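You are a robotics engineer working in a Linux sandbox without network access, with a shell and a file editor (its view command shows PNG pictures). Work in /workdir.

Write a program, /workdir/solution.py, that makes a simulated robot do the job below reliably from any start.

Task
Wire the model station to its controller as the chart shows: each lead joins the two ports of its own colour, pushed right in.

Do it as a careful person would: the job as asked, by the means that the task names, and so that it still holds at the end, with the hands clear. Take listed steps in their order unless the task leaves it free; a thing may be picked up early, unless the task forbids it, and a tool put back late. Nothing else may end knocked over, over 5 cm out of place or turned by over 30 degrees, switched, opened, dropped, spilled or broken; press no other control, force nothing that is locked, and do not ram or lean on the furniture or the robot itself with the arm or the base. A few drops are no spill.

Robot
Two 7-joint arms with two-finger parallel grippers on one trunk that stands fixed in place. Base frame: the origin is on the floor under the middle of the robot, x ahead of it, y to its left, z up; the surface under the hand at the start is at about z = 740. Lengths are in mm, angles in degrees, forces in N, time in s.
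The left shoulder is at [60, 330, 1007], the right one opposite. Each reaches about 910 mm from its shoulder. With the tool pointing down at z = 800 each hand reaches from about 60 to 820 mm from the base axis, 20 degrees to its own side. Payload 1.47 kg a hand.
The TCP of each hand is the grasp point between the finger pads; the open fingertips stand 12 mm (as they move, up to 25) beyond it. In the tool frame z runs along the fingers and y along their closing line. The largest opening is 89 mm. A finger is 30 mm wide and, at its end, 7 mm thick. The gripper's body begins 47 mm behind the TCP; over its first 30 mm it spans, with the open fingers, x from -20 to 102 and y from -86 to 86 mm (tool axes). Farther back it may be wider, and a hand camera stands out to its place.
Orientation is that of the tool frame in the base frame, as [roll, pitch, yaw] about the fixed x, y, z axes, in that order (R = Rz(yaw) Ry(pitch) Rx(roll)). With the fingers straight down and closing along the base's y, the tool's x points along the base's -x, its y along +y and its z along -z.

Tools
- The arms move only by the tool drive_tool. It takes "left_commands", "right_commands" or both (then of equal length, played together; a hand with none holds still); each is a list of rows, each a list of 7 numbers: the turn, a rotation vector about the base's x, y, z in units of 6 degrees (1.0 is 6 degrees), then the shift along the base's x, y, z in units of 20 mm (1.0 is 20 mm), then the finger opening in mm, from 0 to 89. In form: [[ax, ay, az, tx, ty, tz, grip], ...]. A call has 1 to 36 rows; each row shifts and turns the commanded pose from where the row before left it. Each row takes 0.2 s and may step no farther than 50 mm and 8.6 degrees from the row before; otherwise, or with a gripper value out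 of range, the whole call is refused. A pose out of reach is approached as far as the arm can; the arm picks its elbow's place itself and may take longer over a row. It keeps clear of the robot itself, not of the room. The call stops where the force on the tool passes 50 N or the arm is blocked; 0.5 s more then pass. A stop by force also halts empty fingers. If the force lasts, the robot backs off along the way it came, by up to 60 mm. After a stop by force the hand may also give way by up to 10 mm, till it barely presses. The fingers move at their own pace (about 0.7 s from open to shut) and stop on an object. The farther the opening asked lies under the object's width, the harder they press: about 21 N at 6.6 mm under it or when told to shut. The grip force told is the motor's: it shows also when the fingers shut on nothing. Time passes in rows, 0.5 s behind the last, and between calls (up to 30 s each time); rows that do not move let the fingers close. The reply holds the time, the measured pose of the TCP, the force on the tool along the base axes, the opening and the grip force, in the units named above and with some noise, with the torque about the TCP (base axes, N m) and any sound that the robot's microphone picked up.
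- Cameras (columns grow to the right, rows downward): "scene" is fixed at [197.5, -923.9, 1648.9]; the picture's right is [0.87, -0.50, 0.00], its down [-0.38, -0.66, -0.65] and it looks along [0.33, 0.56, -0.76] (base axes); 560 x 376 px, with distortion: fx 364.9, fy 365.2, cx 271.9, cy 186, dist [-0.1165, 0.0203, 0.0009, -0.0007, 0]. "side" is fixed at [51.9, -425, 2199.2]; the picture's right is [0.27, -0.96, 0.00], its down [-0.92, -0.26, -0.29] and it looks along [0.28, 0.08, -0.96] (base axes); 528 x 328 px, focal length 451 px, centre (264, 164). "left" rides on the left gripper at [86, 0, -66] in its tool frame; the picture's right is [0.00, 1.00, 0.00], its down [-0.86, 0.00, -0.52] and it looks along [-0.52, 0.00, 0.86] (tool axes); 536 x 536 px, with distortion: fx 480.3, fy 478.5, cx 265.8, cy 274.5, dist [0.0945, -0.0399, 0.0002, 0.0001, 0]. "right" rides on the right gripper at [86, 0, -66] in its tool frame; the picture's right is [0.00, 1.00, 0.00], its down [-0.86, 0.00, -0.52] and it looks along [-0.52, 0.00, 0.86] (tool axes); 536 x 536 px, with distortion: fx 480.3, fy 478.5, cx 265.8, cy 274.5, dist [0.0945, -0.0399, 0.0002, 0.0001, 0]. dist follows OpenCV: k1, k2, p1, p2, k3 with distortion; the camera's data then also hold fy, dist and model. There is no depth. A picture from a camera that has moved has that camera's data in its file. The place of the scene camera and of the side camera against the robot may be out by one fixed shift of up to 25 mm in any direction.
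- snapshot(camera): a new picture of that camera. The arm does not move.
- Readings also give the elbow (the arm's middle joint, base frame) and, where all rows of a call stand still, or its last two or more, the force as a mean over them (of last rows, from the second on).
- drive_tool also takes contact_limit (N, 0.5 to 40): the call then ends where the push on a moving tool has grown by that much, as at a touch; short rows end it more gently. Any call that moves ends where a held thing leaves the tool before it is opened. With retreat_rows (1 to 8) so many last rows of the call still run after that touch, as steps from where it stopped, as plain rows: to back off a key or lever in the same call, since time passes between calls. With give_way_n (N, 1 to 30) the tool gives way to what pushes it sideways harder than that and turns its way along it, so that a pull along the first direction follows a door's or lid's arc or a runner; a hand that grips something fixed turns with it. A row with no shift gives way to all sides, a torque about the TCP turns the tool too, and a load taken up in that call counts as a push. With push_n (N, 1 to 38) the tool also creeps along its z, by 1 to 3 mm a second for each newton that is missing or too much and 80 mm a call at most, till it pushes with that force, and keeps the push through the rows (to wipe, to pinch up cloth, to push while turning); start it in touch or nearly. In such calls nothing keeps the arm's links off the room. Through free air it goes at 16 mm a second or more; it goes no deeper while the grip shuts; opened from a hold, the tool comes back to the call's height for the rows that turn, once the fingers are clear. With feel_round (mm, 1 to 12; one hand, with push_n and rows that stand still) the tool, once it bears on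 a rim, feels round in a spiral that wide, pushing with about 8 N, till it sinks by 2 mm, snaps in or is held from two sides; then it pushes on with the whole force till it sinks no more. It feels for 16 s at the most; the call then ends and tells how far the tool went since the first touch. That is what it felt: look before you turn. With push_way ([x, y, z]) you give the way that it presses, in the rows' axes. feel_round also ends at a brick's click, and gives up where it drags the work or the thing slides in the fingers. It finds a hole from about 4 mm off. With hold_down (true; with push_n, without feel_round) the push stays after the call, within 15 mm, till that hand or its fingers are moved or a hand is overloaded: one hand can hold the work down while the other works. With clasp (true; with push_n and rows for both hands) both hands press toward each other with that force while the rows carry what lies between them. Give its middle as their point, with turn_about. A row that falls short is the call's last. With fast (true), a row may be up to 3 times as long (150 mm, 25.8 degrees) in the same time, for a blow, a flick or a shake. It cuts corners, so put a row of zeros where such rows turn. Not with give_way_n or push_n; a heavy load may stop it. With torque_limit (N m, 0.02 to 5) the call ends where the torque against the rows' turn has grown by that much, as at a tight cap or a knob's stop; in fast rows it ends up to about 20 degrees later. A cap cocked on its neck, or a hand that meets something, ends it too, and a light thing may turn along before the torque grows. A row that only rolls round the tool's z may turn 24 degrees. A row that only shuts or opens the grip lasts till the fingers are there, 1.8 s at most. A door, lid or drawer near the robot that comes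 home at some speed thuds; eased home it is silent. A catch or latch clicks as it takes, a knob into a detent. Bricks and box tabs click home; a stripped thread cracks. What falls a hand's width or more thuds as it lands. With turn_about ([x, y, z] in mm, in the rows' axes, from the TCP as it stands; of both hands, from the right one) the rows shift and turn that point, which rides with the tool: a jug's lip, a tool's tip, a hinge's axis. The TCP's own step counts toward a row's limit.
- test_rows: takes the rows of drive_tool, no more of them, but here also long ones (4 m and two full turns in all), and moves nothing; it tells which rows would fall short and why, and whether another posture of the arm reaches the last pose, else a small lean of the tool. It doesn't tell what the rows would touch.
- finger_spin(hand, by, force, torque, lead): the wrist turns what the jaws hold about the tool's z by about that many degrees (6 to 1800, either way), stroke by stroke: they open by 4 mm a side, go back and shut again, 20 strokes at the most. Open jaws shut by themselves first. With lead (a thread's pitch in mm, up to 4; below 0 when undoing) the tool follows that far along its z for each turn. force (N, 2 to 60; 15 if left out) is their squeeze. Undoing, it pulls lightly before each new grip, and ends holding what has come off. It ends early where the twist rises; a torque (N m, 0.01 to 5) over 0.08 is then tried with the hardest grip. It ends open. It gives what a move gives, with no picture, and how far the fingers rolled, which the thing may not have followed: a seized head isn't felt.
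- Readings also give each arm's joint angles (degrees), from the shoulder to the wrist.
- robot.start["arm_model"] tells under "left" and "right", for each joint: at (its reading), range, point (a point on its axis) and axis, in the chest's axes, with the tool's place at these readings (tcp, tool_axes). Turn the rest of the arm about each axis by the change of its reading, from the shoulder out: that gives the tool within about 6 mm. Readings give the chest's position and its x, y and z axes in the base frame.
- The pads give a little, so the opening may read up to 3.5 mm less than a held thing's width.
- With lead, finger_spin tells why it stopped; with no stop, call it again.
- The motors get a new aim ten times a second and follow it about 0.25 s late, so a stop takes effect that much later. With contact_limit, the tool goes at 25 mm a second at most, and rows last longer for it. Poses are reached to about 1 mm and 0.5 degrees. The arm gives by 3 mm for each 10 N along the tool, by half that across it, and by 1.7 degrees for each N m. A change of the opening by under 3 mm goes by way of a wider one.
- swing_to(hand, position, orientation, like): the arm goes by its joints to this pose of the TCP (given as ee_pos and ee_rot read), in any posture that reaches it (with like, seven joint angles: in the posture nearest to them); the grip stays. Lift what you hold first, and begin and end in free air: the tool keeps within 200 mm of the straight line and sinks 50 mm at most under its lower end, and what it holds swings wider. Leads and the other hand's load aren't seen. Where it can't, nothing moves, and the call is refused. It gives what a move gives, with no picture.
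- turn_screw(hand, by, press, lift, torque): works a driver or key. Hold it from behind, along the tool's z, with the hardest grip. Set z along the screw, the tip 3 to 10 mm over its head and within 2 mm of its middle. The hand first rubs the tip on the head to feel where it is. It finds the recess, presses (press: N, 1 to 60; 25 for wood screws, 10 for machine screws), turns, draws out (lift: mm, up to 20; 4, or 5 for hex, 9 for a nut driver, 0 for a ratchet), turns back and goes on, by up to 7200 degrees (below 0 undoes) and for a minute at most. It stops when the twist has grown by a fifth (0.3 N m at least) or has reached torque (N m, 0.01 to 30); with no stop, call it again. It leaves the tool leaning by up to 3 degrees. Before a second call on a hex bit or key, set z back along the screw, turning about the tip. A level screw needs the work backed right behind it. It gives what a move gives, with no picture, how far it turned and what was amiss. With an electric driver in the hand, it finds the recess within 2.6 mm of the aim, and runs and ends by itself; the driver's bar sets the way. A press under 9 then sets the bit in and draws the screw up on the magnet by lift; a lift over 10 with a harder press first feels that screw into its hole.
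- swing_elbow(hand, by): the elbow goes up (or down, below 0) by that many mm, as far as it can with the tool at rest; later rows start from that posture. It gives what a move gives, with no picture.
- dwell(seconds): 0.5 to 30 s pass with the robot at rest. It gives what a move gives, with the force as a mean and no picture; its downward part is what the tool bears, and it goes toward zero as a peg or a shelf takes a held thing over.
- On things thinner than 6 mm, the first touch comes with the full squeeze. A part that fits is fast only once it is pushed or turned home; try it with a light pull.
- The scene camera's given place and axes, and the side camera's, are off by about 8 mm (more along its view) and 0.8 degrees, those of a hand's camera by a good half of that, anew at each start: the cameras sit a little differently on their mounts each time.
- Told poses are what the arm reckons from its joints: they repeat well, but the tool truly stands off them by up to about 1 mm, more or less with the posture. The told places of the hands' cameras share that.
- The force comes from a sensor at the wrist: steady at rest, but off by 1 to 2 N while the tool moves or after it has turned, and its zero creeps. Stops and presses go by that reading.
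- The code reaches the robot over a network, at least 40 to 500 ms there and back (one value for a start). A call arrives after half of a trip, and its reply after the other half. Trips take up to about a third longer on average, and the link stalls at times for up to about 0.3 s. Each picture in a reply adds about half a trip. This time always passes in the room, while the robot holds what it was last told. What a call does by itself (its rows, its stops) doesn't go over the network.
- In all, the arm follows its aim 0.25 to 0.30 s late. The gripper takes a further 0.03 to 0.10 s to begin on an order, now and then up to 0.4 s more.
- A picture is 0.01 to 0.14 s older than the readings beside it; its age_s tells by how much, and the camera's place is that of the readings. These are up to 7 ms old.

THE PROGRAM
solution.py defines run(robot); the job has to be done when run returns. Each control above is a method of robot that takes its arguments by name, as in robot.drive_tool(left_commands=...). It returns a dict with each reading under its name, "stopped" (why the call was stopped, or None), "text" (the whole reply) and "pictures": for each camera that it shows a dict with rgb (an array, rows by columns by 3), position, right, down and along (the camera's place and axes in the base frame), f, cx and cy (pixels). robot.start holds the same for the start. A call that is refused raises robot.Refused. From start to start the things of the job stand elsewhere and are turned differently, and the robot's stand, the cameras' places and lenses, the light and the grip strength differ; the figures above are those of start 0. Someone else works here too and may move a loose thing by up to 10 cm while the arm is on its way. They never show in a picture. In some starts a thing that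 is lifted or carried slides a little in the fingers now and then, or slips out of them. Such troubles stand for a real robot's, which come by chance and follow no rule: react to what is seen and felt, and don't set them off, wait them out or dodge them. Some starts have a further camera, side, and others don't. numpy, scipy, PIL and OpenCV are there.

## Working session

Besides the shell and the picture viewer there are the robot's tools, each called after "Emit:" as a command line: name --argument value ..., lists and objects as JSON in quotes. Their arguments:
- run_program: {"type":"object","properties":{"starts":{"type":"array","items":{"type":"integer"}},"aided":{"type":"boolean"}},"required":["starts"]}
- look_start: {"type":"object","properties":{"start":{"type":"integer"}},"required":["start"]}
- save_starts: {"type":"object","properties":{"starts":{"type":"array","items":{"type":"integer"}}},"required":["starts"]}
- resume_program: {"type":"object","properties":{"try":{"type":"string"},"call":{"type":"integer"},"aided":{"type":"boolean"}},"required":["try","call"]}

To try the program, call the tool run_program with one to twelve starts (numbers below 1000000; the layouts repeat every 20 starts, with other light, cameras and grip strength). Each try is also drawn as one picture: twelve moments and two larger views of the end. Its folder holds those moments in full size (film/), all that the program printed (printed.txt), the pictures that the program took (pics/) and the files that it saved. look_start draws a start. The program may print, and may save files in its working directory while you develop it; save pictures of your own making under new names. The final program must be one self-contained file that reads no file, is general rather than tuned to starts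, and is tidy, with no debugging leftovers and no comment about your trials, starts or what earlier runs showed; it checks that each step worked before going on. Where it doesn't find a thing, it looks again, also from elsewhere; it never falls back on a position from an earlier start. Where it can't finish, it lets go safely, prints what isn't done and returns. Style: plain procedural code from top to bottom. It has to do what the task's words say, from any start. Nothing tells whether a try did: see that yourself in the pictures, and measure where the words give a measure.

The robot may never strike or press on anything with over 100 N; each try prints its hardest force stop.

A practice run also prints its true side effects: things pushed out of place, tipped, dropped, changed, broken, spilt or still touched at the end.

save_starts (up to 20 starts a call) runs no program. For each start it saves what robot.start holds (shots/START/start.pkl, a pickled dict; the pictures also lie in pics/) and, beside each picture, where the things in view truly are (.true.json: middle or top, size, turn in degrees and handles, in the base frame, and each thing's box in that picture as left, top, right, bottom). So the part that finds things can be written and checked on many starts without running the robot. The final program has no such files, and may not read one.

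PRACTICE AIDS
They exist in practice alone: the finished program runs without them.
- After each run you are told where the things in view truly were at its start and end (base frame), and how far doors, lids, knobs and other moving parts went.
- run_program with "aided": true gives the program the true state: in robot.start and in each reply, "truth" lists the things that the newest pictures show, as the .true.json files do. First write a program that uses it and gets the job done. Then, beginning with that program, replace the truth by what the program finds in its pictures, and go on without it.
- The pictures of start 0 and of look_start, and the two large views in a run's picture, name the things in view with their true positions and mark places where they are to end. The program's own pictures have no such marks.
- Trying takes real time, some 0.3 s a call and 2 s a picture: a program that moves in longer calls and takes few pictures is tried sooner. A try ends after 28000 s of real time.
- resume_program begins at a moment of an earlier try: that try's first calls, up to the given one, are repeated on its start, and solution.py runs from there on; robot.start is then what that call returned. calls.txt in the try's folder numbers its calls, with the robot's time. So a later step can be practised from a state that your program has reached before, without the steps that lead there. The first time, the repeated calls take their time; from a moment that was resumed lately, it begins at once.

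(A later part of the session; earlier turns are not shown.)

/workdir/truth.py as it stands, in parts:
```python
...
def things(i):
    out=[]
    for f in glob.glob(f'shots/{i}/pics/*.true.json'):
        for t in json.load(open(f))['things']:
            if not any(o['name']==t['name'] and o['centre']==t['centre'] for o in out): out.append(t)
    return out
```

View /workdir/v/m.png

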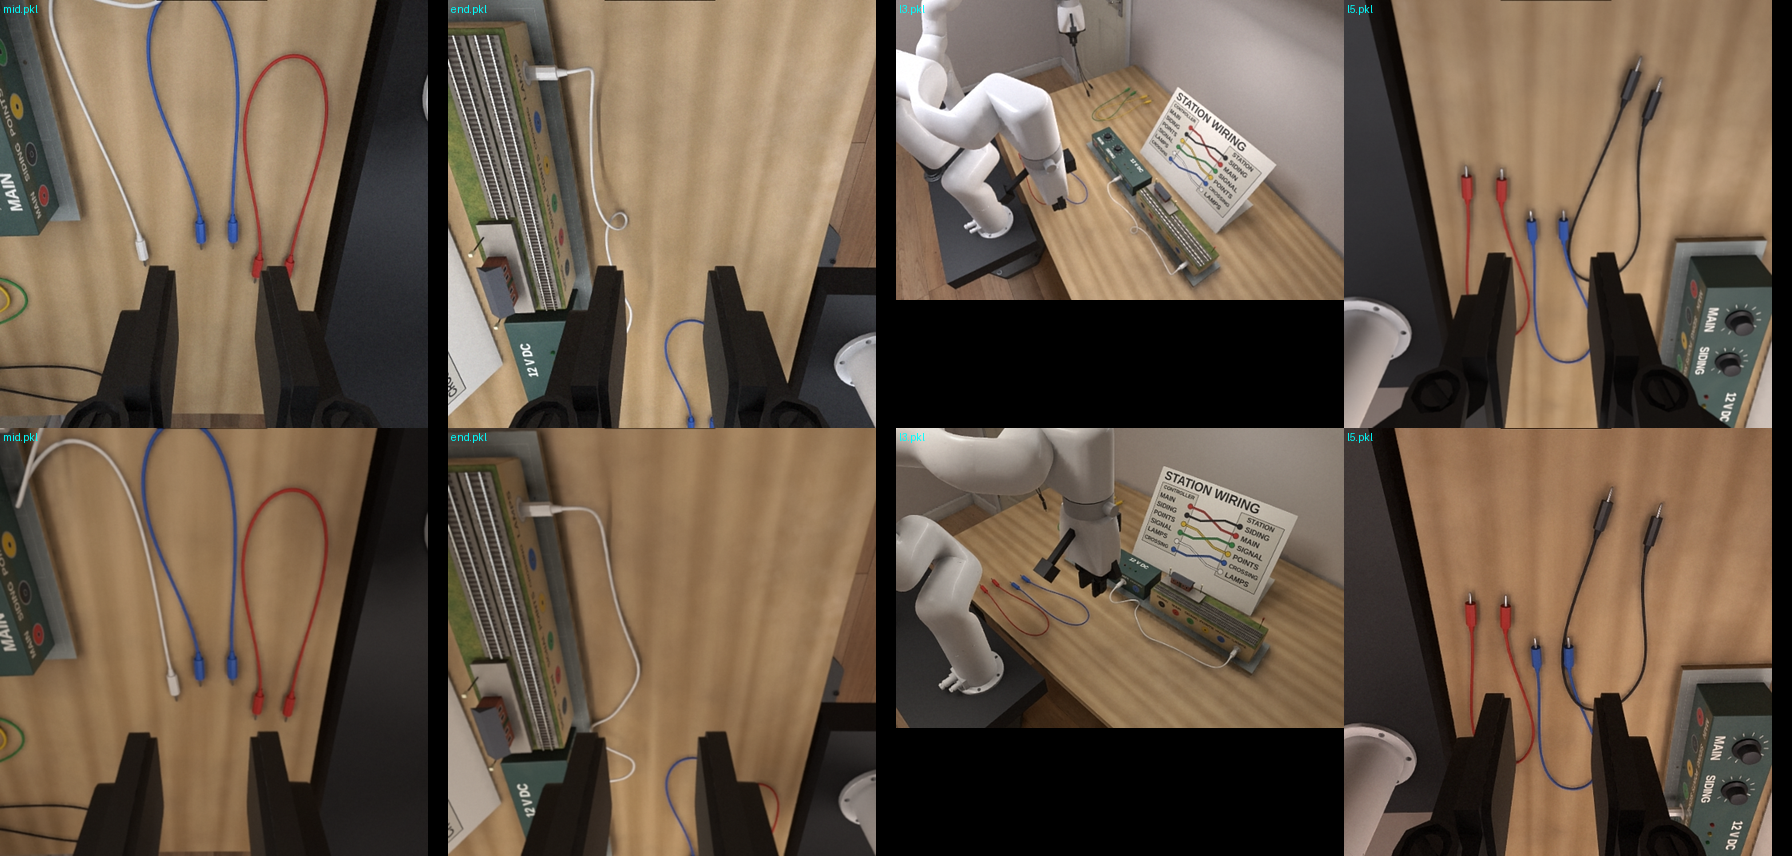

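```bash
cd /workdir && ls && wc -l parts/* && cat lib0.py dev.py
```

```text
__pycache__
cam.py
dev.py
lib0.py
mont.py
parts
pics
ports.pkl
runs
shots
solution.py
start0
t_col.py
t_col2.py
t_fing.py
t_mount.py
t_ports.py
t_prof.py
truth.py
v
   59 parts/a_head.py
  107 parts/c_cam.py
  112 parts/d_ports.py
  278 total
import numpy as np, time, pickle, os
from scipy.spatial.transform import Rotation as Rot
class S: pass
def Rz(a): return Rot.from_euler('z',a,degrees=True).as_matrix()
def Ry(a): return Rot.from_euler('y',a,degrees=True).as_matrix()
def Rx(a): return Rot.from_euler('x',a,degrees=True).as_matrix()
DOWN=np.diag([-1.,1,-1])
def tool(head=0,tilt=0,lean=0):
    return Rz(head)@Rx(lean)@Ry(-tilt)@DOWN
def init(robot):
    S.robot=robot; S.last=dict(robot.start); S.grip={h:robot.start[h+'_width'] for h in('left','right')}; S.n=0
def pose(h):
    return np.array(S.last[h+'_ee_pos'],float), Rot.from_euler('xyz',S.last[h+'_ee_rot'],degrees=True).as_matrix()
def call(name,**kw):
    t=time.time()
    r=getattr(S.robot,name)(**kw)
    S.last.update({k:v for k,v in r.items()})
    return r
def show(h,tag=''):
    L=S.last
    print(tag,'t',L['clock'],L[h+'_ee_pos'],L[h+'_ee_rot'],'F',L[h+'_ft_force'],'w',L[h+'_width'],L[h+'_gripper_force'],'q',L[h+'_joint angles'],L['stopped'])
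def move(h,p=None,R=None,grip=None,step=30,rstep=7,**kw):
    p0,R0=pose(h)
    p=p0 if p is None else np.array(p,float); R=R0 if R is None else R
    if grip is not None: S.grip[h]=grip
    rv=np.degrees(Rot.from_matrix(R@R0.T).as_rotvec()); d=p-p0
    n=max(1,int(np.ceil(max(np.linalg.norm(d)/step,np.linalg.norm(rv)/rstep))))
    row=[float(v) for v in (*(rv/n/6),*(d/n/20),min(S.grip[h],89))]
    while n>0:
        r=call('drive_tool',**{h+'_commands':[row]*min(n,36)},**kw); n-=36
        if r['stopped']: break
    return r
def snap(c,name=None):
    r=call('snapshot',camera=c); pic=r['pictures'][c]
    if name:
        pic=dict(pic)
        if c in('left','right'): pic['pose']=pose(c)
        pickle.dump(pic,open(name+'.pkl','wb'))
    return pic

def fk(h,q):
    m=S.robot.start['arm_model'][h] if not hasattr(S,'model') else S.model[h]
    R=np.eye(3); t=np.array([0,0,1007.]); ax=[];pt=[]
    for a,p,at,qi in zip(m['axis'],m['point'],m['at'],q):
        a=np.array(a)/np.linalg.norm(a);p=np.array(p)
        ax.append(R@a);pt.append(R@p+t)
        Ri=Rot.from_rotvec(a*np.radians(qi-at)).as_matrix()
        t=t+R@(p-Ri@p);R=R@Ri
    p=R@m['tcp']+t
    ax=np.array(ax);pt=np.array(pt)
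    J=np.r_[np.cross(ax,p-pt).T,200*ax.T]*np.pi/180
    return p,R@np.array(m['tool_axes']).T,J,pt
def ik(h,p,R,q0):
    q=np.array(q0,float)
    lo=np.array([-175,-116,-175,-3,-175,-95,-175.]);hi=np.array([175,118,175,181,175,178,175.])
    for it in range(80):
        pp,RR,J,_=fk(h,q)
        e=np.r_[p-pp,200*Rot.from_matrix(R@RR.T).as_rotvec()]
        Ji=J.T@np.linalg.inv(J@J.T+0.02*np.eye(6))
        g=-0.03*q*np.array([0,0,1,0,1,0,0])+0.4*(np.maximum(lo+22-q,0)-np.maximum(q-hi+22,0))
        d=Ji@e+(np.eye(7)-Ji@J)@g*(it<65)
        q=q+d*min(1,15/max(np.abs(d).max(),1e-9))
    return q,np.linalg.norm(e),min((q-lo).min(),(hi-q).min())
def seed(h,p,R,turn=0):
    s=1 if h=='right' else -1
    d=np.degrees(np.arctan2(p[1]+330*s,p[0]-60)); yaw=np.degrees(np.arctan2(R[1,0],R[0,0]))
    j7=(s*(d-yaw)+180)%360-180+turn
    return [s*d,0,0,110,0,60,j7]
def swing(h,p,R,turn=0):
    p=np.array(p,float)
    q,e,m=ik(h,p,R,seed(h,p,R,turn)); print('ik',q.round(),round(e,1),round(m))
    r=call('swing_to',hand=h,position=[float(v) for v in p],orientation=[float(v) for v in Rot.from_matrix(R).as_euler('xyz',degrees=True)],like=[float(v) for v in q])
    show(h,'swing'); return r
def hold(h,n=3,grip=None,**kw):
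    if grip is not None: S.grip[h]=grip
    return call('drive_tool',**{h+'_commands':[[0,0,0,0,0,0,float(min(S.grip[h],89))]]*n},**kw)
def extra(r):
    print('   >>',[l for l in r['text'].split('\n') if not l.startswith(('left_','right_','chest','clock'))])
import glob,pickle,numpy as np
import types
def load(parts=None):
    m=types.ModuleType('m'); m.REF=np.array([0,11.2,-14.5,11.6])
    src=''.join(open(f).read() for f in sorted(glob.glob('/workdir/parts/*.py')))
    exec(compile(src,'parts','exec'),m.__dict__); return m
def L(f): return pickle.load(open(f,'rb'))
np.set_printoptions(precision=2,suppress=True,linewidth=200)
```

```bash
cd /workdir && cat parts/a_head.py parts/c_cam.py parts/d_ports.py
```

```text
"""Wire a model station to its controller: six leads, twelve plugs, each into the port of its colour."""
from types import SimpleNamespace

import cv2
import numpy as np
from scipy import fft, ndimage
from scipy.optimize import linear_sum_assignment
from scipy.spatial.transform import Rotation

HANDS = ("right", "left")
COLOURS = ("red", "black", "yellow", "green", "white", "blue")
TABLE_Z = 740.0
UP = np.array([0.0, 0.0, 1.0])


# ---------------------------------------------------------------- geometry

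def turn(axis, degrees):
    return Rotation.from_euler(axis, degrees, degrees=True).as_matrix()


def way(heading):
    """Level unit vector with this heading."""
    return np.array([np.cos(np.radians(heading)), np.sin(np.radians(heading)), 0.0])


def heading_of(vector):
    return float(np.degrees(np.arctan2(vector[1], vector[0])))


def wrap(degrees):
    return (degrees + 180) % 360 - 180


def tool_axes(heading, tilt=0.0):
    """Fingers down, camera looking along the heading; tilt swings the fingers toward the heading."""
    return turn("z", heading) @ turn("y", -tilt) @ np.diag([-1.0, 1.0, -1.0])


def robust_fit(misfit, values):
    """Values that make the misfits small, with little weight on misfits well over one."""
    values = np.array(values, float)
    for step in range(12):
        off = misfit(values)
        if step % 6 == 0:
            slope = np.array([misfit(values + nudge) - off for nudge in 0.01 * np.eye(len(values))]).T / 0.01
        weighted = slope.T / np.sqrt(1 + (off / 1.5) ** 2)
        values -= np.linalg.solve(weighted @ slope + 1e-6 * np.eye(len(values)), weighted @ off)
    return values


def correlate(layers, kernels):
    """Every square kernel slid over every layer; the layers wrap round at their borders."""
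    height, width = layers.shape[-2:]
    shape = (fft.next_fast_len(height, True), fft.next_fast_len(width, True))
    spectra = fft.rfft2(layers, shape)[None] * np.conj(fft.rfft2(kernels, shape))[:, None]
    half = kernels.shape[-1] // 2
    return np.roll(fft.irfft2(spectra, shape), (half, half), (2, 3))[..., :height, :width]


# ---------------------------------------------------------------- cameras

def make_view(picture, error=np.zeros(6)):
    """A picture with its camera; error is the mount's shift (mm) and turn (degrees) in camera axes."""
    axes = np.array([picture["right"], picture["down"], picture["along"]], float).T
    axes = Rotation.from_matrix(axes).as_matrix()
    return SimpleNamespace(
        picture=picture, rgb=picture["rgb"],
        place=np.array(picture["position"], float) + axes @ error[:3],
        axes=axes @ Rotation.from_rotvec(error[3:], degrees=True).as_matrix(),
        focal=np.array([picture["f"], picture.get("fy", picture["f"])]),
        centre=np.array([picture["cx"], picture["cy"]]),
        dist=np.array(picture.get("dist", np.zeros(5)), float))


def project(view, points):
    """Pixels of points in the base frame; points far outside the view land outside the picture."""
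    local = (np.asarray(points, float) - view.place) @ view.axes
    flat = np.clip(local[..., :2] / np.maximum(local[..., 2:], 1e-3), -0.9, 0.9)
    x, y = flat[..., 0], flat[..., 1]
    k1, k2, p1, p2, k3 = view.dist
    r2 = x * x + y * y
    gain = 1 + r2 * (k1 + r2 * (k2 + r2 * k3))
    bent = np.stack([x * gain + 2 * p1 * x * y + p2 * (r2 + 2 * x * x),
                     y * gain + 2 * p2 * x * y + p1 * (r2 + 2 * y * y)], -1)
    return bent * view.focal + view.centre


def sight(view, pixel):
    """Direction in the base frame in which a pixel looks."""
    lens = np.array([[view.focal[0], 0, view.centre[0]], [0, view.focal[1], view.centre[1]], [0, 0, 1]])
    flat = cv2.undistortPoints(np.array(pixel, float).reshape(1, 1, 2), lens, view.dist).ravel()
    return view.axes @ np.append(flat, 1.0)


def meet(view, pixel, point, normal):
    """Where a pixel's line of sight meets a plane."""
    ray = sight(view, pixel)
    return view.place + ray * ((point - view.place) @ normal) / (ray @ normal)


def sample(image, pixels, outside=0.0):
    """Interpolated values of an image at an array of pixels."""
    pixels = np.asarray(pixels, np.float32)
    grid = pixels.reshape(pixels.shape[0], -1, 2)
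    values = cv2.remap(np.asarray(image, np.float32), grid, None, cv2.INTER_LINEAR, borderValue=(outside,) * 4)
    return values.reshape(pixels.shape[:-1] + image.shape[2:])


def log_colour(rgb, blur=0.6):
    return np.log(cv2.GaussianBlur(rgb.astype(np.float32), (0, 0), blur) + 8.0)


def in_tool_frame(picture, position, axes):
    """The same picture with its camera given in the tool's frame."""
    local = {name: axes.T @ np.array(picture[name]) for name in ("right", "down", "along")}
    return {**picture, **local, "position": axes.T @ (np.array(picture["position"]) - position)}


def finger_outline(opening):
    """Points on three straight edges of each open finger, and points just off the finger beside them."""
    steps = np.linspace(0, 1, 9)[:, None]
    points, beside = [], []
    for side in (-1, 1):
        pad = side * (opening / 2 + REF[0])
        for first, last, outward in (
                ([10, pad, REF[1]], [-10, pad, REF[1]], [0, 0, 1]),
                ([REF[2], pad, 6], [REF[2], pad, -9], [-1, 0, 0]),
                ([15, pad + side * 3.0, REF[3]], [15, pad + side * 5.5, REF[3]], [0, 0, 1])):
            edge = np.array(first) + steps * (np.array(last) - np.array(first))
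            along = (edge[-1] - edge[0]) / np.linalg.norm(edge[-1] - edge[0])
            points.append(np.stack([edge, edge + along, edge + outward], 1))
    return np.concatenate(points)


def find_fingers(mount, images, opening):
    """Where the edges of the open fingers show: their points in the tool frame, pixels and normals."""
    bright = log_colour(np.percentile(images, 75, axis=0), 0.7).mean(2)
    outline = finger_outline(opening)
    view = make_view(mount)
    pixels = project(view, outline)
    normals = (pixels[:, 1] - pixels[:, 0])[:, ::-1] * [1, -1]
    normals *= np.sign(((pixels[:, 2] - pixels[:, 0]) * normals).sum(1, keepdims=True))
    normals /= np.linalg.norm(normals, axis=1, keepdims=True)
    shift = np.zeros(3)
    for reach, step, gap in ((14, 1.0, 4.0), (1.5, 0.25, 1.5)):
        span = np.arange(-reach, reach + 0.01, step)
        shifts = shift + np.stack(np.meshgrid(span, span, span), -1).reshape(-1, 3)
        pixels = project(view, outline[:, 0] - shifts[:, None])
        inner = sample(bright, pixels - gap * normals, 9.0)
        contrast = np.clip(sample(bright, pixels + gap * normals) - inner, 0, 0.7)
        shift = shifts[contrast.sum(1).argmax()]
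    pixels = project(view, outline[:, 0] - shift)
    offsets = np.arange(-4, 4.01, 0.25)
    profile = np.exp(sample(bright, pixels[:, None] + offsets[:, None] * normals[:, None]))
    rise = np.maximum(np.gradient(profile, axis=1), 0) ** 3
    clear = profile[:, -3:].mean(1) > 1.4 * profile[:, :3].mean(1)
    found = pixels + normals * ((rise @ offsets) / (rise.sum(1) + 1e-9))[:, None]
    return SimpleNamespace(mount=mount, points=outline[clear, 0], pixels=found[clear], normals=normals[clear])


def finger_misfit(fingers, error):
    """How badly a mount error explains the fingers' edges, with a pull toward small errors."""
    off = ((project(make_view(fingers.mount, error), fingers.points) - fingers.pixels) * fingers.normals).sum(1)
    return np.concatenate([off / 1.0, error[:3] / 6.0, error[3:] / 0.3])


# ---------------------------------------------------------------- ports

DISC = 11.0
PORT_Z = TABLE_Z + 42


def face_picture(view, middle, heading, half_width, half_height, scale):
    """The view laid out on the upright plane through middle that faces against the heading."""
    across = np.arange(-half_width, half_width + 1e-6, scale)
    height = np.arange(-half_height, half_height + 1e-6, scale)
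    points = middle + across[None, :, None] * way(heading + 90) + height[:, None, None] * UP
    pixels = project(view, points)
    return sample(log_colour(view.rgb), pixels, np.nan), points


def roundness(image, scale, radius):
    """For each pixel, the share of the colour variation around it that depends on the distance alone."""
    unseen = np.isnan(image[..., 0])
    layers = np.nan_to_num(image - np.nanmean(image, (0, 1))).transpose(2, 0, 1)
    layers = np.concatenate([layers, (layers ** 2).sum(0, keepdims=True), unseen[None]]).astype(np.float32)
    size = int(radius / scale) + 1
    distance = np.hypot(*np.mgrid[-size:size + 1, -size:size + 1]) * scale
    rings = np.array([np.floor(distance) == inner for inner in range(int(radius))], np.float32)
    shares = rings.sum((1, 2)) / rings.sum()
    means = correlate(layers, rings / rings.sum((1, 2), keepdims=True))
    mean = np.tensordot(shares, means, 1)
    explained = np.tensordot(shares, ((means[:, :3] - mean[:3]) ** 2).sum(1), 1)
    score = explained / (mean[3] - (mean[:3] ** 2).sum(0) + 0.01) * (mean[4] < 0.001)
    return np.pad(score[size:-size, size:-size], size)


def spot_discs(view):
    """Rough places of the round marks that a view shows at the ports' height."""
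    spots = []
    for x in (500, 545, 590):
        middle = np.array([x, view.place[1], PORT_Z])
        image, points = face_picture(view, middle, 0, 280, 45, 1.0)
        if np.isnan(image).all():
            continue
        score = roundness(image, 1.0, DISC + 3)
        for row, column in zip(*np.nonzero((score == ndimage.maximum_filter(score, 21)) & (score > 0.4))):
            spots.append((score[row, column], meet(view, project(view, points[row, column]), middle, UP)))
    kept = []
    for score, place in sorted(spots, key=lambda spot: -spot[0]):
        if all(np.linalg.norm(place - other) > 15 for other in kept):
            kept.append(place)
    return kept


def measure_disc(view, place, heading, reach):
    """The pixel at the middle of the port near place, how round it is, and its colour; or None."""
    scale = 0.5
    half = DISC + 3 + reach
    if np.abs(project(view, place) - view.centre).max() > view.centre.max():
        return None
    image, points = face_picture(view, place, heading, half, half, scale)
    if np.isnan(image).mean() > 0.3:
        return None
    score = roundness(image, scale, DISC + 2)
    row, column = np.unravel_index(score.argmax(), score.shape)
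    around = score[row - 1:row + 2, column - 1:column + 2]
    if score.max() < 0.5 or around.size < 9 or around.min() <= 0:
        return None
    rise, shift = [(line[0] - line[2]) / (2 * (line[0] - 2 * line[1] + line[2])) for line in (around[:, 1], around[1])]
    middle = points[row, column] + scale * (rise * UP + shift * way(heading + 90))
    distance = np.linalg.norm(points - middle, axis=2)
    return SimpleNamespace(pixel=project(view, middle), score=float(score.max()),
                           colour=np.median(image[(distance > 4) & (distance < 8.5)], 0),
                           hole=np.median(image[distance < 1.3], 0))


def port_row(spots):
    """The largest set of separate spots on one line across the table, from left to right, and its heading."""
    spots = np.array(spots).reshape(-1, 3)
    best, best_heading = [], 0.0
    for heading in np.arange(-20, 20.1, 1.0):
        depth, across = spots @ way(heading), spots @ way(heading + 90)
        for level in depth:
            near = np.nonzero(np.abs(depth - level) < 9)[0]
            near = near[np.argsort(-across[near])]
            groups = np.split(near, np.nonzero(-np.diff(across[near]) > 18)[0] + 1)
            if len(groups) > len(best):
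                best, best_heading = [spots[group].mean(0) for group in groups], heading
    return np.array(best), best_heading


def row_heading(places):
    slope = np.polyfit(places[:, 1], places[:, 0], 1)[0]
    return -float(np.degrees(np.arctan(slope)))


def fit_ports(pictures, fingers, error, places):
    """Adjust the ports' places and the camera's mount error to all sightings of the ports."""
    for reach in (7, 3):
        heading = row_heading(places)
        discs = [[measure_disc(make_view(picture, error), place, heading, reach) for place in places]
                 for picture in pictures]
        seen = np.array([[disc is not None for disc in row] for row in discs])
        pixels = np.array([disc.pixel for row in discs for disc in row if disc])

        def misfit(values):
            points = values[6:].reshape(-1, 3)
            shown = np.array([project(make_view(picture, values[:6]), points) for picture in pictures])
            depth = points @ way(row_heading(points))
            return np.concatenate([(shown[seen] - pixels).ravel() / 0.7, finger_misfit(fingers, values[:6]),
                                   (depth - depth.mean()) / 0.5, (points[:, 2] - PORT_Z) / 30])

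        fit = robust_fit(misfit, np.append(error, places))
        error, places = fit[:6], fit[6:].reshape(-1, 3)
    return error, places, discs, misfit(fit)[:2 * len(pixels)] * 0.7
```

```bash
cd /workdir && cat solution.py; cat mont.py truth.py t_ports.py; nproc; free -g
```

```text
import sys,os,time
sys.path.insert(0,'/workdir')
from lib0 import *
def pick(h,c,a):
    u=np.array([np.cos(np.radians(a)),np.sin(np.radians(a)),0]); c=np.array([*c,746.])-7*u; R=tool(a)
    swing(h,[c[0],c[1],880],R,360*(seed(h,c,R)[6]<-100)); move(h,[c[0],c[1],790],R,grip=30); move(h,[c[0],c[1],766.5],R,step=10)
    hold(h,1,grip=0); show(h,'shut'); move(h,[c[0],c[1],850],R,step=15)
def insert(h,x,y,tag,a0):
    move(h,[x-70,y,850],tool(25 if y>-450 else 0),step=20,rstep=5); show(h,'carry')
    swing(h,[x-45,y,840],tool(1.9),360*(seed(h,[x-45,y,840],tool(1.9))[6]<0))
    move(h,[x-40,y,801],tool(1.9),step=15); show(h); snap('scene',tag+'s')
    r=hold(h,3,push_n=12,push_way=[1,0,0],feel_round=5); show(h,'feel'); extra(r)
    r=move(h,pose(h)[0]-[3,0,0],step=1); show(h,'pull'); extra(r)
    r=move(h,pose(h)[0]+[2,0,0],step=1); show(h,'back')
    if tag=='b':
        r=hold(h,4,push_n=12,push_way=[1,0,0]); show(h,'push12')
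        r=move(h,pose(h)[0]-[6,0,0],step=2); show(h,'ease')
    hold(h,1,grip=24); show(h,'open')
    move(h,pose(h)[0]+[0,0,60],step=15); show(h,'up'); snap(h,tag)
def run(robot):
    sys.stdout=open('log.txt','w')
    init(robot); h='right'
    A=abs(robot.start['pictures']['scene']['f']-364.9)<0.1
    pl=[((378,-129),96),((418.5,-126),94)]
    if not A: pl=pl[::-1]
    pick(h,*pl[0]); insert(h,512.2,-405.5,'a',0)
    swing(h,[330,-330,1080],tool(90)); snap(h,'mid')
    pick(h,*pl[1]); insert(h,524.3,-771.2,'b',0)
    swing(h,[400,-760,1100],tool(90)); snap(h,'end')
    swing(h,[250,-560,1080],tool(0))
    h='left'; R=tool(-18)
    swing(h,[480,161,880],tool(162)); snap(h,'l0'); R=tool(72)
    swing(h,[480,161,880],R); move(h,[480,161,790],R,grip=24); snap(h,'l1')
    r=move(h,[480,161,760],R,step=3,contact_limit=4); show(h,'touch'); move(h,pose(h)[0]+[0,0,0.7]); hold(h,1,grip=0); show(h,'shut')
    move(h,[520,150,900],R,step=15); snap('scene','l2'); move(h,[600,130,1040],R,step=15); snap('scene','l3'); show(h)
    move(h,[380,0,1040],tool(170),step=15,rstep=5); snap('scene','l4'); show(h)
    move(h,[380,-100,950],step=15); move(h,[380,-240,770],step=15); show(h); hold(h,1,grip=24); move(h,[380,-240,900]);
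    swing(h,[330,20,1080],tool(-90)); snap(h,'l5')
    sys.stdout.close(); sys.stdout=sys.__stdout__
import sys,pickle,numpy as np
from PIL import Image, ImageDraw
def load(f):
    if f.endswith('.pkl'): return Image.fromarray(pickle.load(open(f,'rb'))['rgb'])
    return Image.open(f).convert('RGB')
def mont(out,files,cols=3,scale=1.0,crop=None):
    ims=[]
    for f in files:
        im=load(f) if isinstance(f,str) else Image.fromarray(f)
        if crop: im=im.crop(crop)
        im=im.resize((int(im.width*scale),int(im.height*scale)),Image.LANCZOS)
        if isinstance(f,str): ImageDraw.Draw(im).text((3,3),f.split('/')[-1],fill=(0,255,255))
        ims.append(im)
    W=max(i.width for i in ims);H=max(i.height for i in ims)
    cols=min(cols,len(ims))
    M=Image.new('RGB',(W*cols,H*((len(ims)+cols-1)//cols)))
    for k,im in enumerate(ims): M.paste(im,((k%cols)*W,(k//cols)*H))
    M.save(out)
if __name__=='__main__':
    mont('/workdir/v/m.png',sys.argv[3:],int(sys.argv[1]),float(sys.argv[2]))
import json,glob
def things(i):
    out=[]
    for f in glob.glob(f'shots/{i}/pics/*.true.json'):
        for t in json.load(open(f))['things']:
            if not any(o['name']==t['name'] and o['centre']==t['centre'] for o in out): out.append(t)
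    return out
from dev import *
import time
m=load()
out={}
for st in (0,2,4,5,7,14,18,19):
    V=[L(f) for f in sorted(glob.glob(f'runs/004_start{st}/p?.pkl'))]
    Q=[L(f) for f in sorted(glob.glob(f'runs/004_start{st}/q?.pkl'))]
    mt=m.in_tool_frame(V[0],*V[0]['pose'])
    mt['position']=np.mean([m.in_tool_frame(v,*v['pose'])['position'] for v in V+Q],0)
    F=m.find_fingers(mt,[v['rgb'] for v in V],88.8)
    e=m.robust_fit(lambda e:m.finger_misfit(F,e),np.zeros(6))
    t=time.time()
    S=[p for v in V for p in m.spot_discs(m.make_view(v,e)) if m.measure_disc(m.make_view(v,e),p,0,3)]
    P,hd=m.port_row(S)
    e1,P1,s1,r1=m.fit_ports(V,F,e,P)
    e2,P2,s2,r2=m.fit_ports(V+Q,F,e1,P1)
    F0=m.SimpleNamespace(mount=mt,points=F.points[:1],pixels=F.pixels[:1],normals=F.normals[:1]*0)
    e3,P3,s3,r3=m.fit_ports(V+Q,F0,e2,P2)
    print(st,len(P),'hd %.1f'%m.row_heading(P2),'t %.0f'%(time.time()-t),'fing',e)
    for nm,ee,PP,ss,rr in (('far',e1,P1,s1,r1),('all',e2,P2,s2,r2),('nofing',e3,P3,s3,r3)):
        print('  ',nm,ee,len(rr)//2,'rms %.2f'%rr.std(),'dP',(PP-P2).mean(0),np.abs(PP-P2).max(0))
    print('   z',P2[:,2].round(1),'dy',np.diff(P2[:,1]).round(1))
    if st==0: print(P2[4])
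    out[st]=(e2,P2,s2)
pickle.dump(out,open('ports.pkl','wb'))
2
               total        used        free      shared  buff/cache   available
Mem:               3           0           3           0           0           3
Swap:              0           0           0
```

View /workdir/start0/pics/000_side.png

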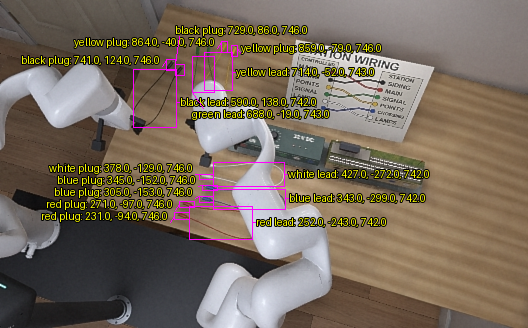

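```bash
cd /workdir && python3 mont.py 3 0.9 runs/004_start2/t0.pkl runs/004_start2/t1.pkl runs/004_start2/l0.pkl runs/004_start2/l1.pkl runs/004_start18/t0.pkl runs/004_start18/l0.pkl; python3 - <<'E'
from truth import *
for i in range(20):
    T=things(i)
    print(i,len(T),sorted(set(t['name'] for t in T))[:3] if i==0 else '')
print(things(0))
E
```

```text
0 16 ['black lead', 'black plug', 'blue lead']
1 16 
2 16 
3 16 
4 16 
5 16 
6 16 
7 16 
8 16 
9 16 
10 16 
11 16 
12 16 
13 16 
14 16 
15 16 
16 16 
17 16 
18 16 
19 16 
[{'name': 'yellow lead', 'centre': [714.0, -52.0, 743.0], 'corners': [[611.0, -67.0, 745.0], [836.0, -76.0, 746.0], [841.0, -37.0, 746.0], [617.0, -23.0, 742.0]], 'top_z': 746.0, 'box': [204, 52, 232, 90]}, {'name': 'yellow plug', 'centre': [864.0, -40.0, 746.0], 'size': [12.0, 12.0, 51.0], 'yaw': 82.0, 'tilt': 90, 'foot_top_z': [739.0, 753.0], 'box': [221, 41, 227, 52]}, {'name': 'yellow plug', 'centre': [859.0, -79.0, 746.0], 'size': [12.0, 12.0, 51.0], 'yaw': 82.0, 'tilt': 90, 'foot_top_z': [739.0, 753.0], 'box': [231, 45, 237, 56]}, {'name': 'red lead', 'centre': [252.0, -243.0, 742.0], 'corners': [[229.0, -117.0, 746.0], [232.0, -345.0, 742.0], [277.0, -343.0, 742.0], [269.0, -121.0, 746.0]], 'top_z': 746.0, 'box': [189, 206, 252, 239]}, {'name': 'red plug', 'centre': [231.0, -94.0, 746.0], 'size': [12.0, 12.0, 51.0], 'yaw': 175.0, 'tilt': 90, 'foot_top_z': [739.0, 753.0], 'box': [174, 212, 189, 219]}, {'name': 'red plug', 'centre': [271.0, -97.0, 746.0], 'size': [12.0, 12.0, 51.0], 'yaw': 175.0, 'tilt': 90, 'foot_top_z': [739.0, 753.0], 'box': [179, 201, 194, 207]}, {'name': 'blue lead', 'centre': [343.0, -299.0, 742.0], 'corners': [[306.0, -177.0, 746.0], [335.0, -403.0, 742.0], [379.0, -396.0, 742.0], [345.0, -175.0, 746.0]], 'top_z': 746.0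, 'box': [213, 189, 285, 209]}, {'name': 'blue plug', 'centre': [305.0, -153.0, 746.0], 'size': [12.0, 12.0, 51.0], 'yaw': -179.0, 'tilt': 90, 'foot_top_z': [739.0, 753.0], 'box': [199, 196, 213, 202]}, {'name': 'blue plug', 'centre': [345.0, -152.0, 746.0], 'size': [12.0, 12.0, 51.0], 'yaw': -179.0, 'tilt': 90, 'foot_top_z': [739.0, 753.0], 'box': [202, 185, 217, 190]}, {'name': 'white lead', 'centre': [427.0, -272.0, 742.0], 'corners': [[381.0, -152.0, 746.0], [428.0, -375.0, 742.0], [471.0, -365.0, 742.0], [421.0, -148.0, 746.0]], 'top_z': 746.0, 'box': [213, 162, 284, 186]}, {'name': 'white plug', 'centre': [378.0, -129.0, 746.0], 'size': [12.0, 12.0, 51.0], 'yaw': -174.0, 'tilt': 90, 'foot_top_z': [739.0, 753.0], 'box': [199, 174, 213, 179]}, {'name': 'white plug', 'centre': [418.0, -125.0, 746.0], 'size': [12.0, 12.0, 51.0], 'yaw': -174.0, 'tilt': 90, 'foot_top_z': [739.0, 753.0]}, {'name': 'black lead', 'centre': [590.0, 138.0, 742.0], 'corners': [[488.0, 136.0, 742.0], [706.0, 93.0, 746.0], [718.0, 131.0, 746.0], [499.0, 182.0, 742.0]], 'top_z': 746.0, 'box': [133, 69, 176, 127]}, {'name': 'black plug', 'centre': [741.0, 124.0, 746.0], 'size': [12.0, 12.0, 51.0], 'yaw': 72.0, 'tilt': 90, 'foot_top_z': [739.0, 753.0], 'box': [166, 59, 175, 70]}, {'name': 'black plug', 'centre': [729.0, 86.0, 746.0], 'size': [12.0, 12.0, 51.0], 'yaw': 72.0, 'tilt': 90, 'foot_top_z': [739.0, 753.0], 'box': [175, 64, 184, 75]}, {'name': 'green lead', 'centre': [688.0, -19.0, 743.0], 'corners': [[587.0, -29.0, 742.0], [602.0, -74.0, 742.0], [810.0, 5.0, 746.0], [800.0, 43.0, 746.0]], 'top_z': 746.0, 'box': [192, 56, 214, 92]}]
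```

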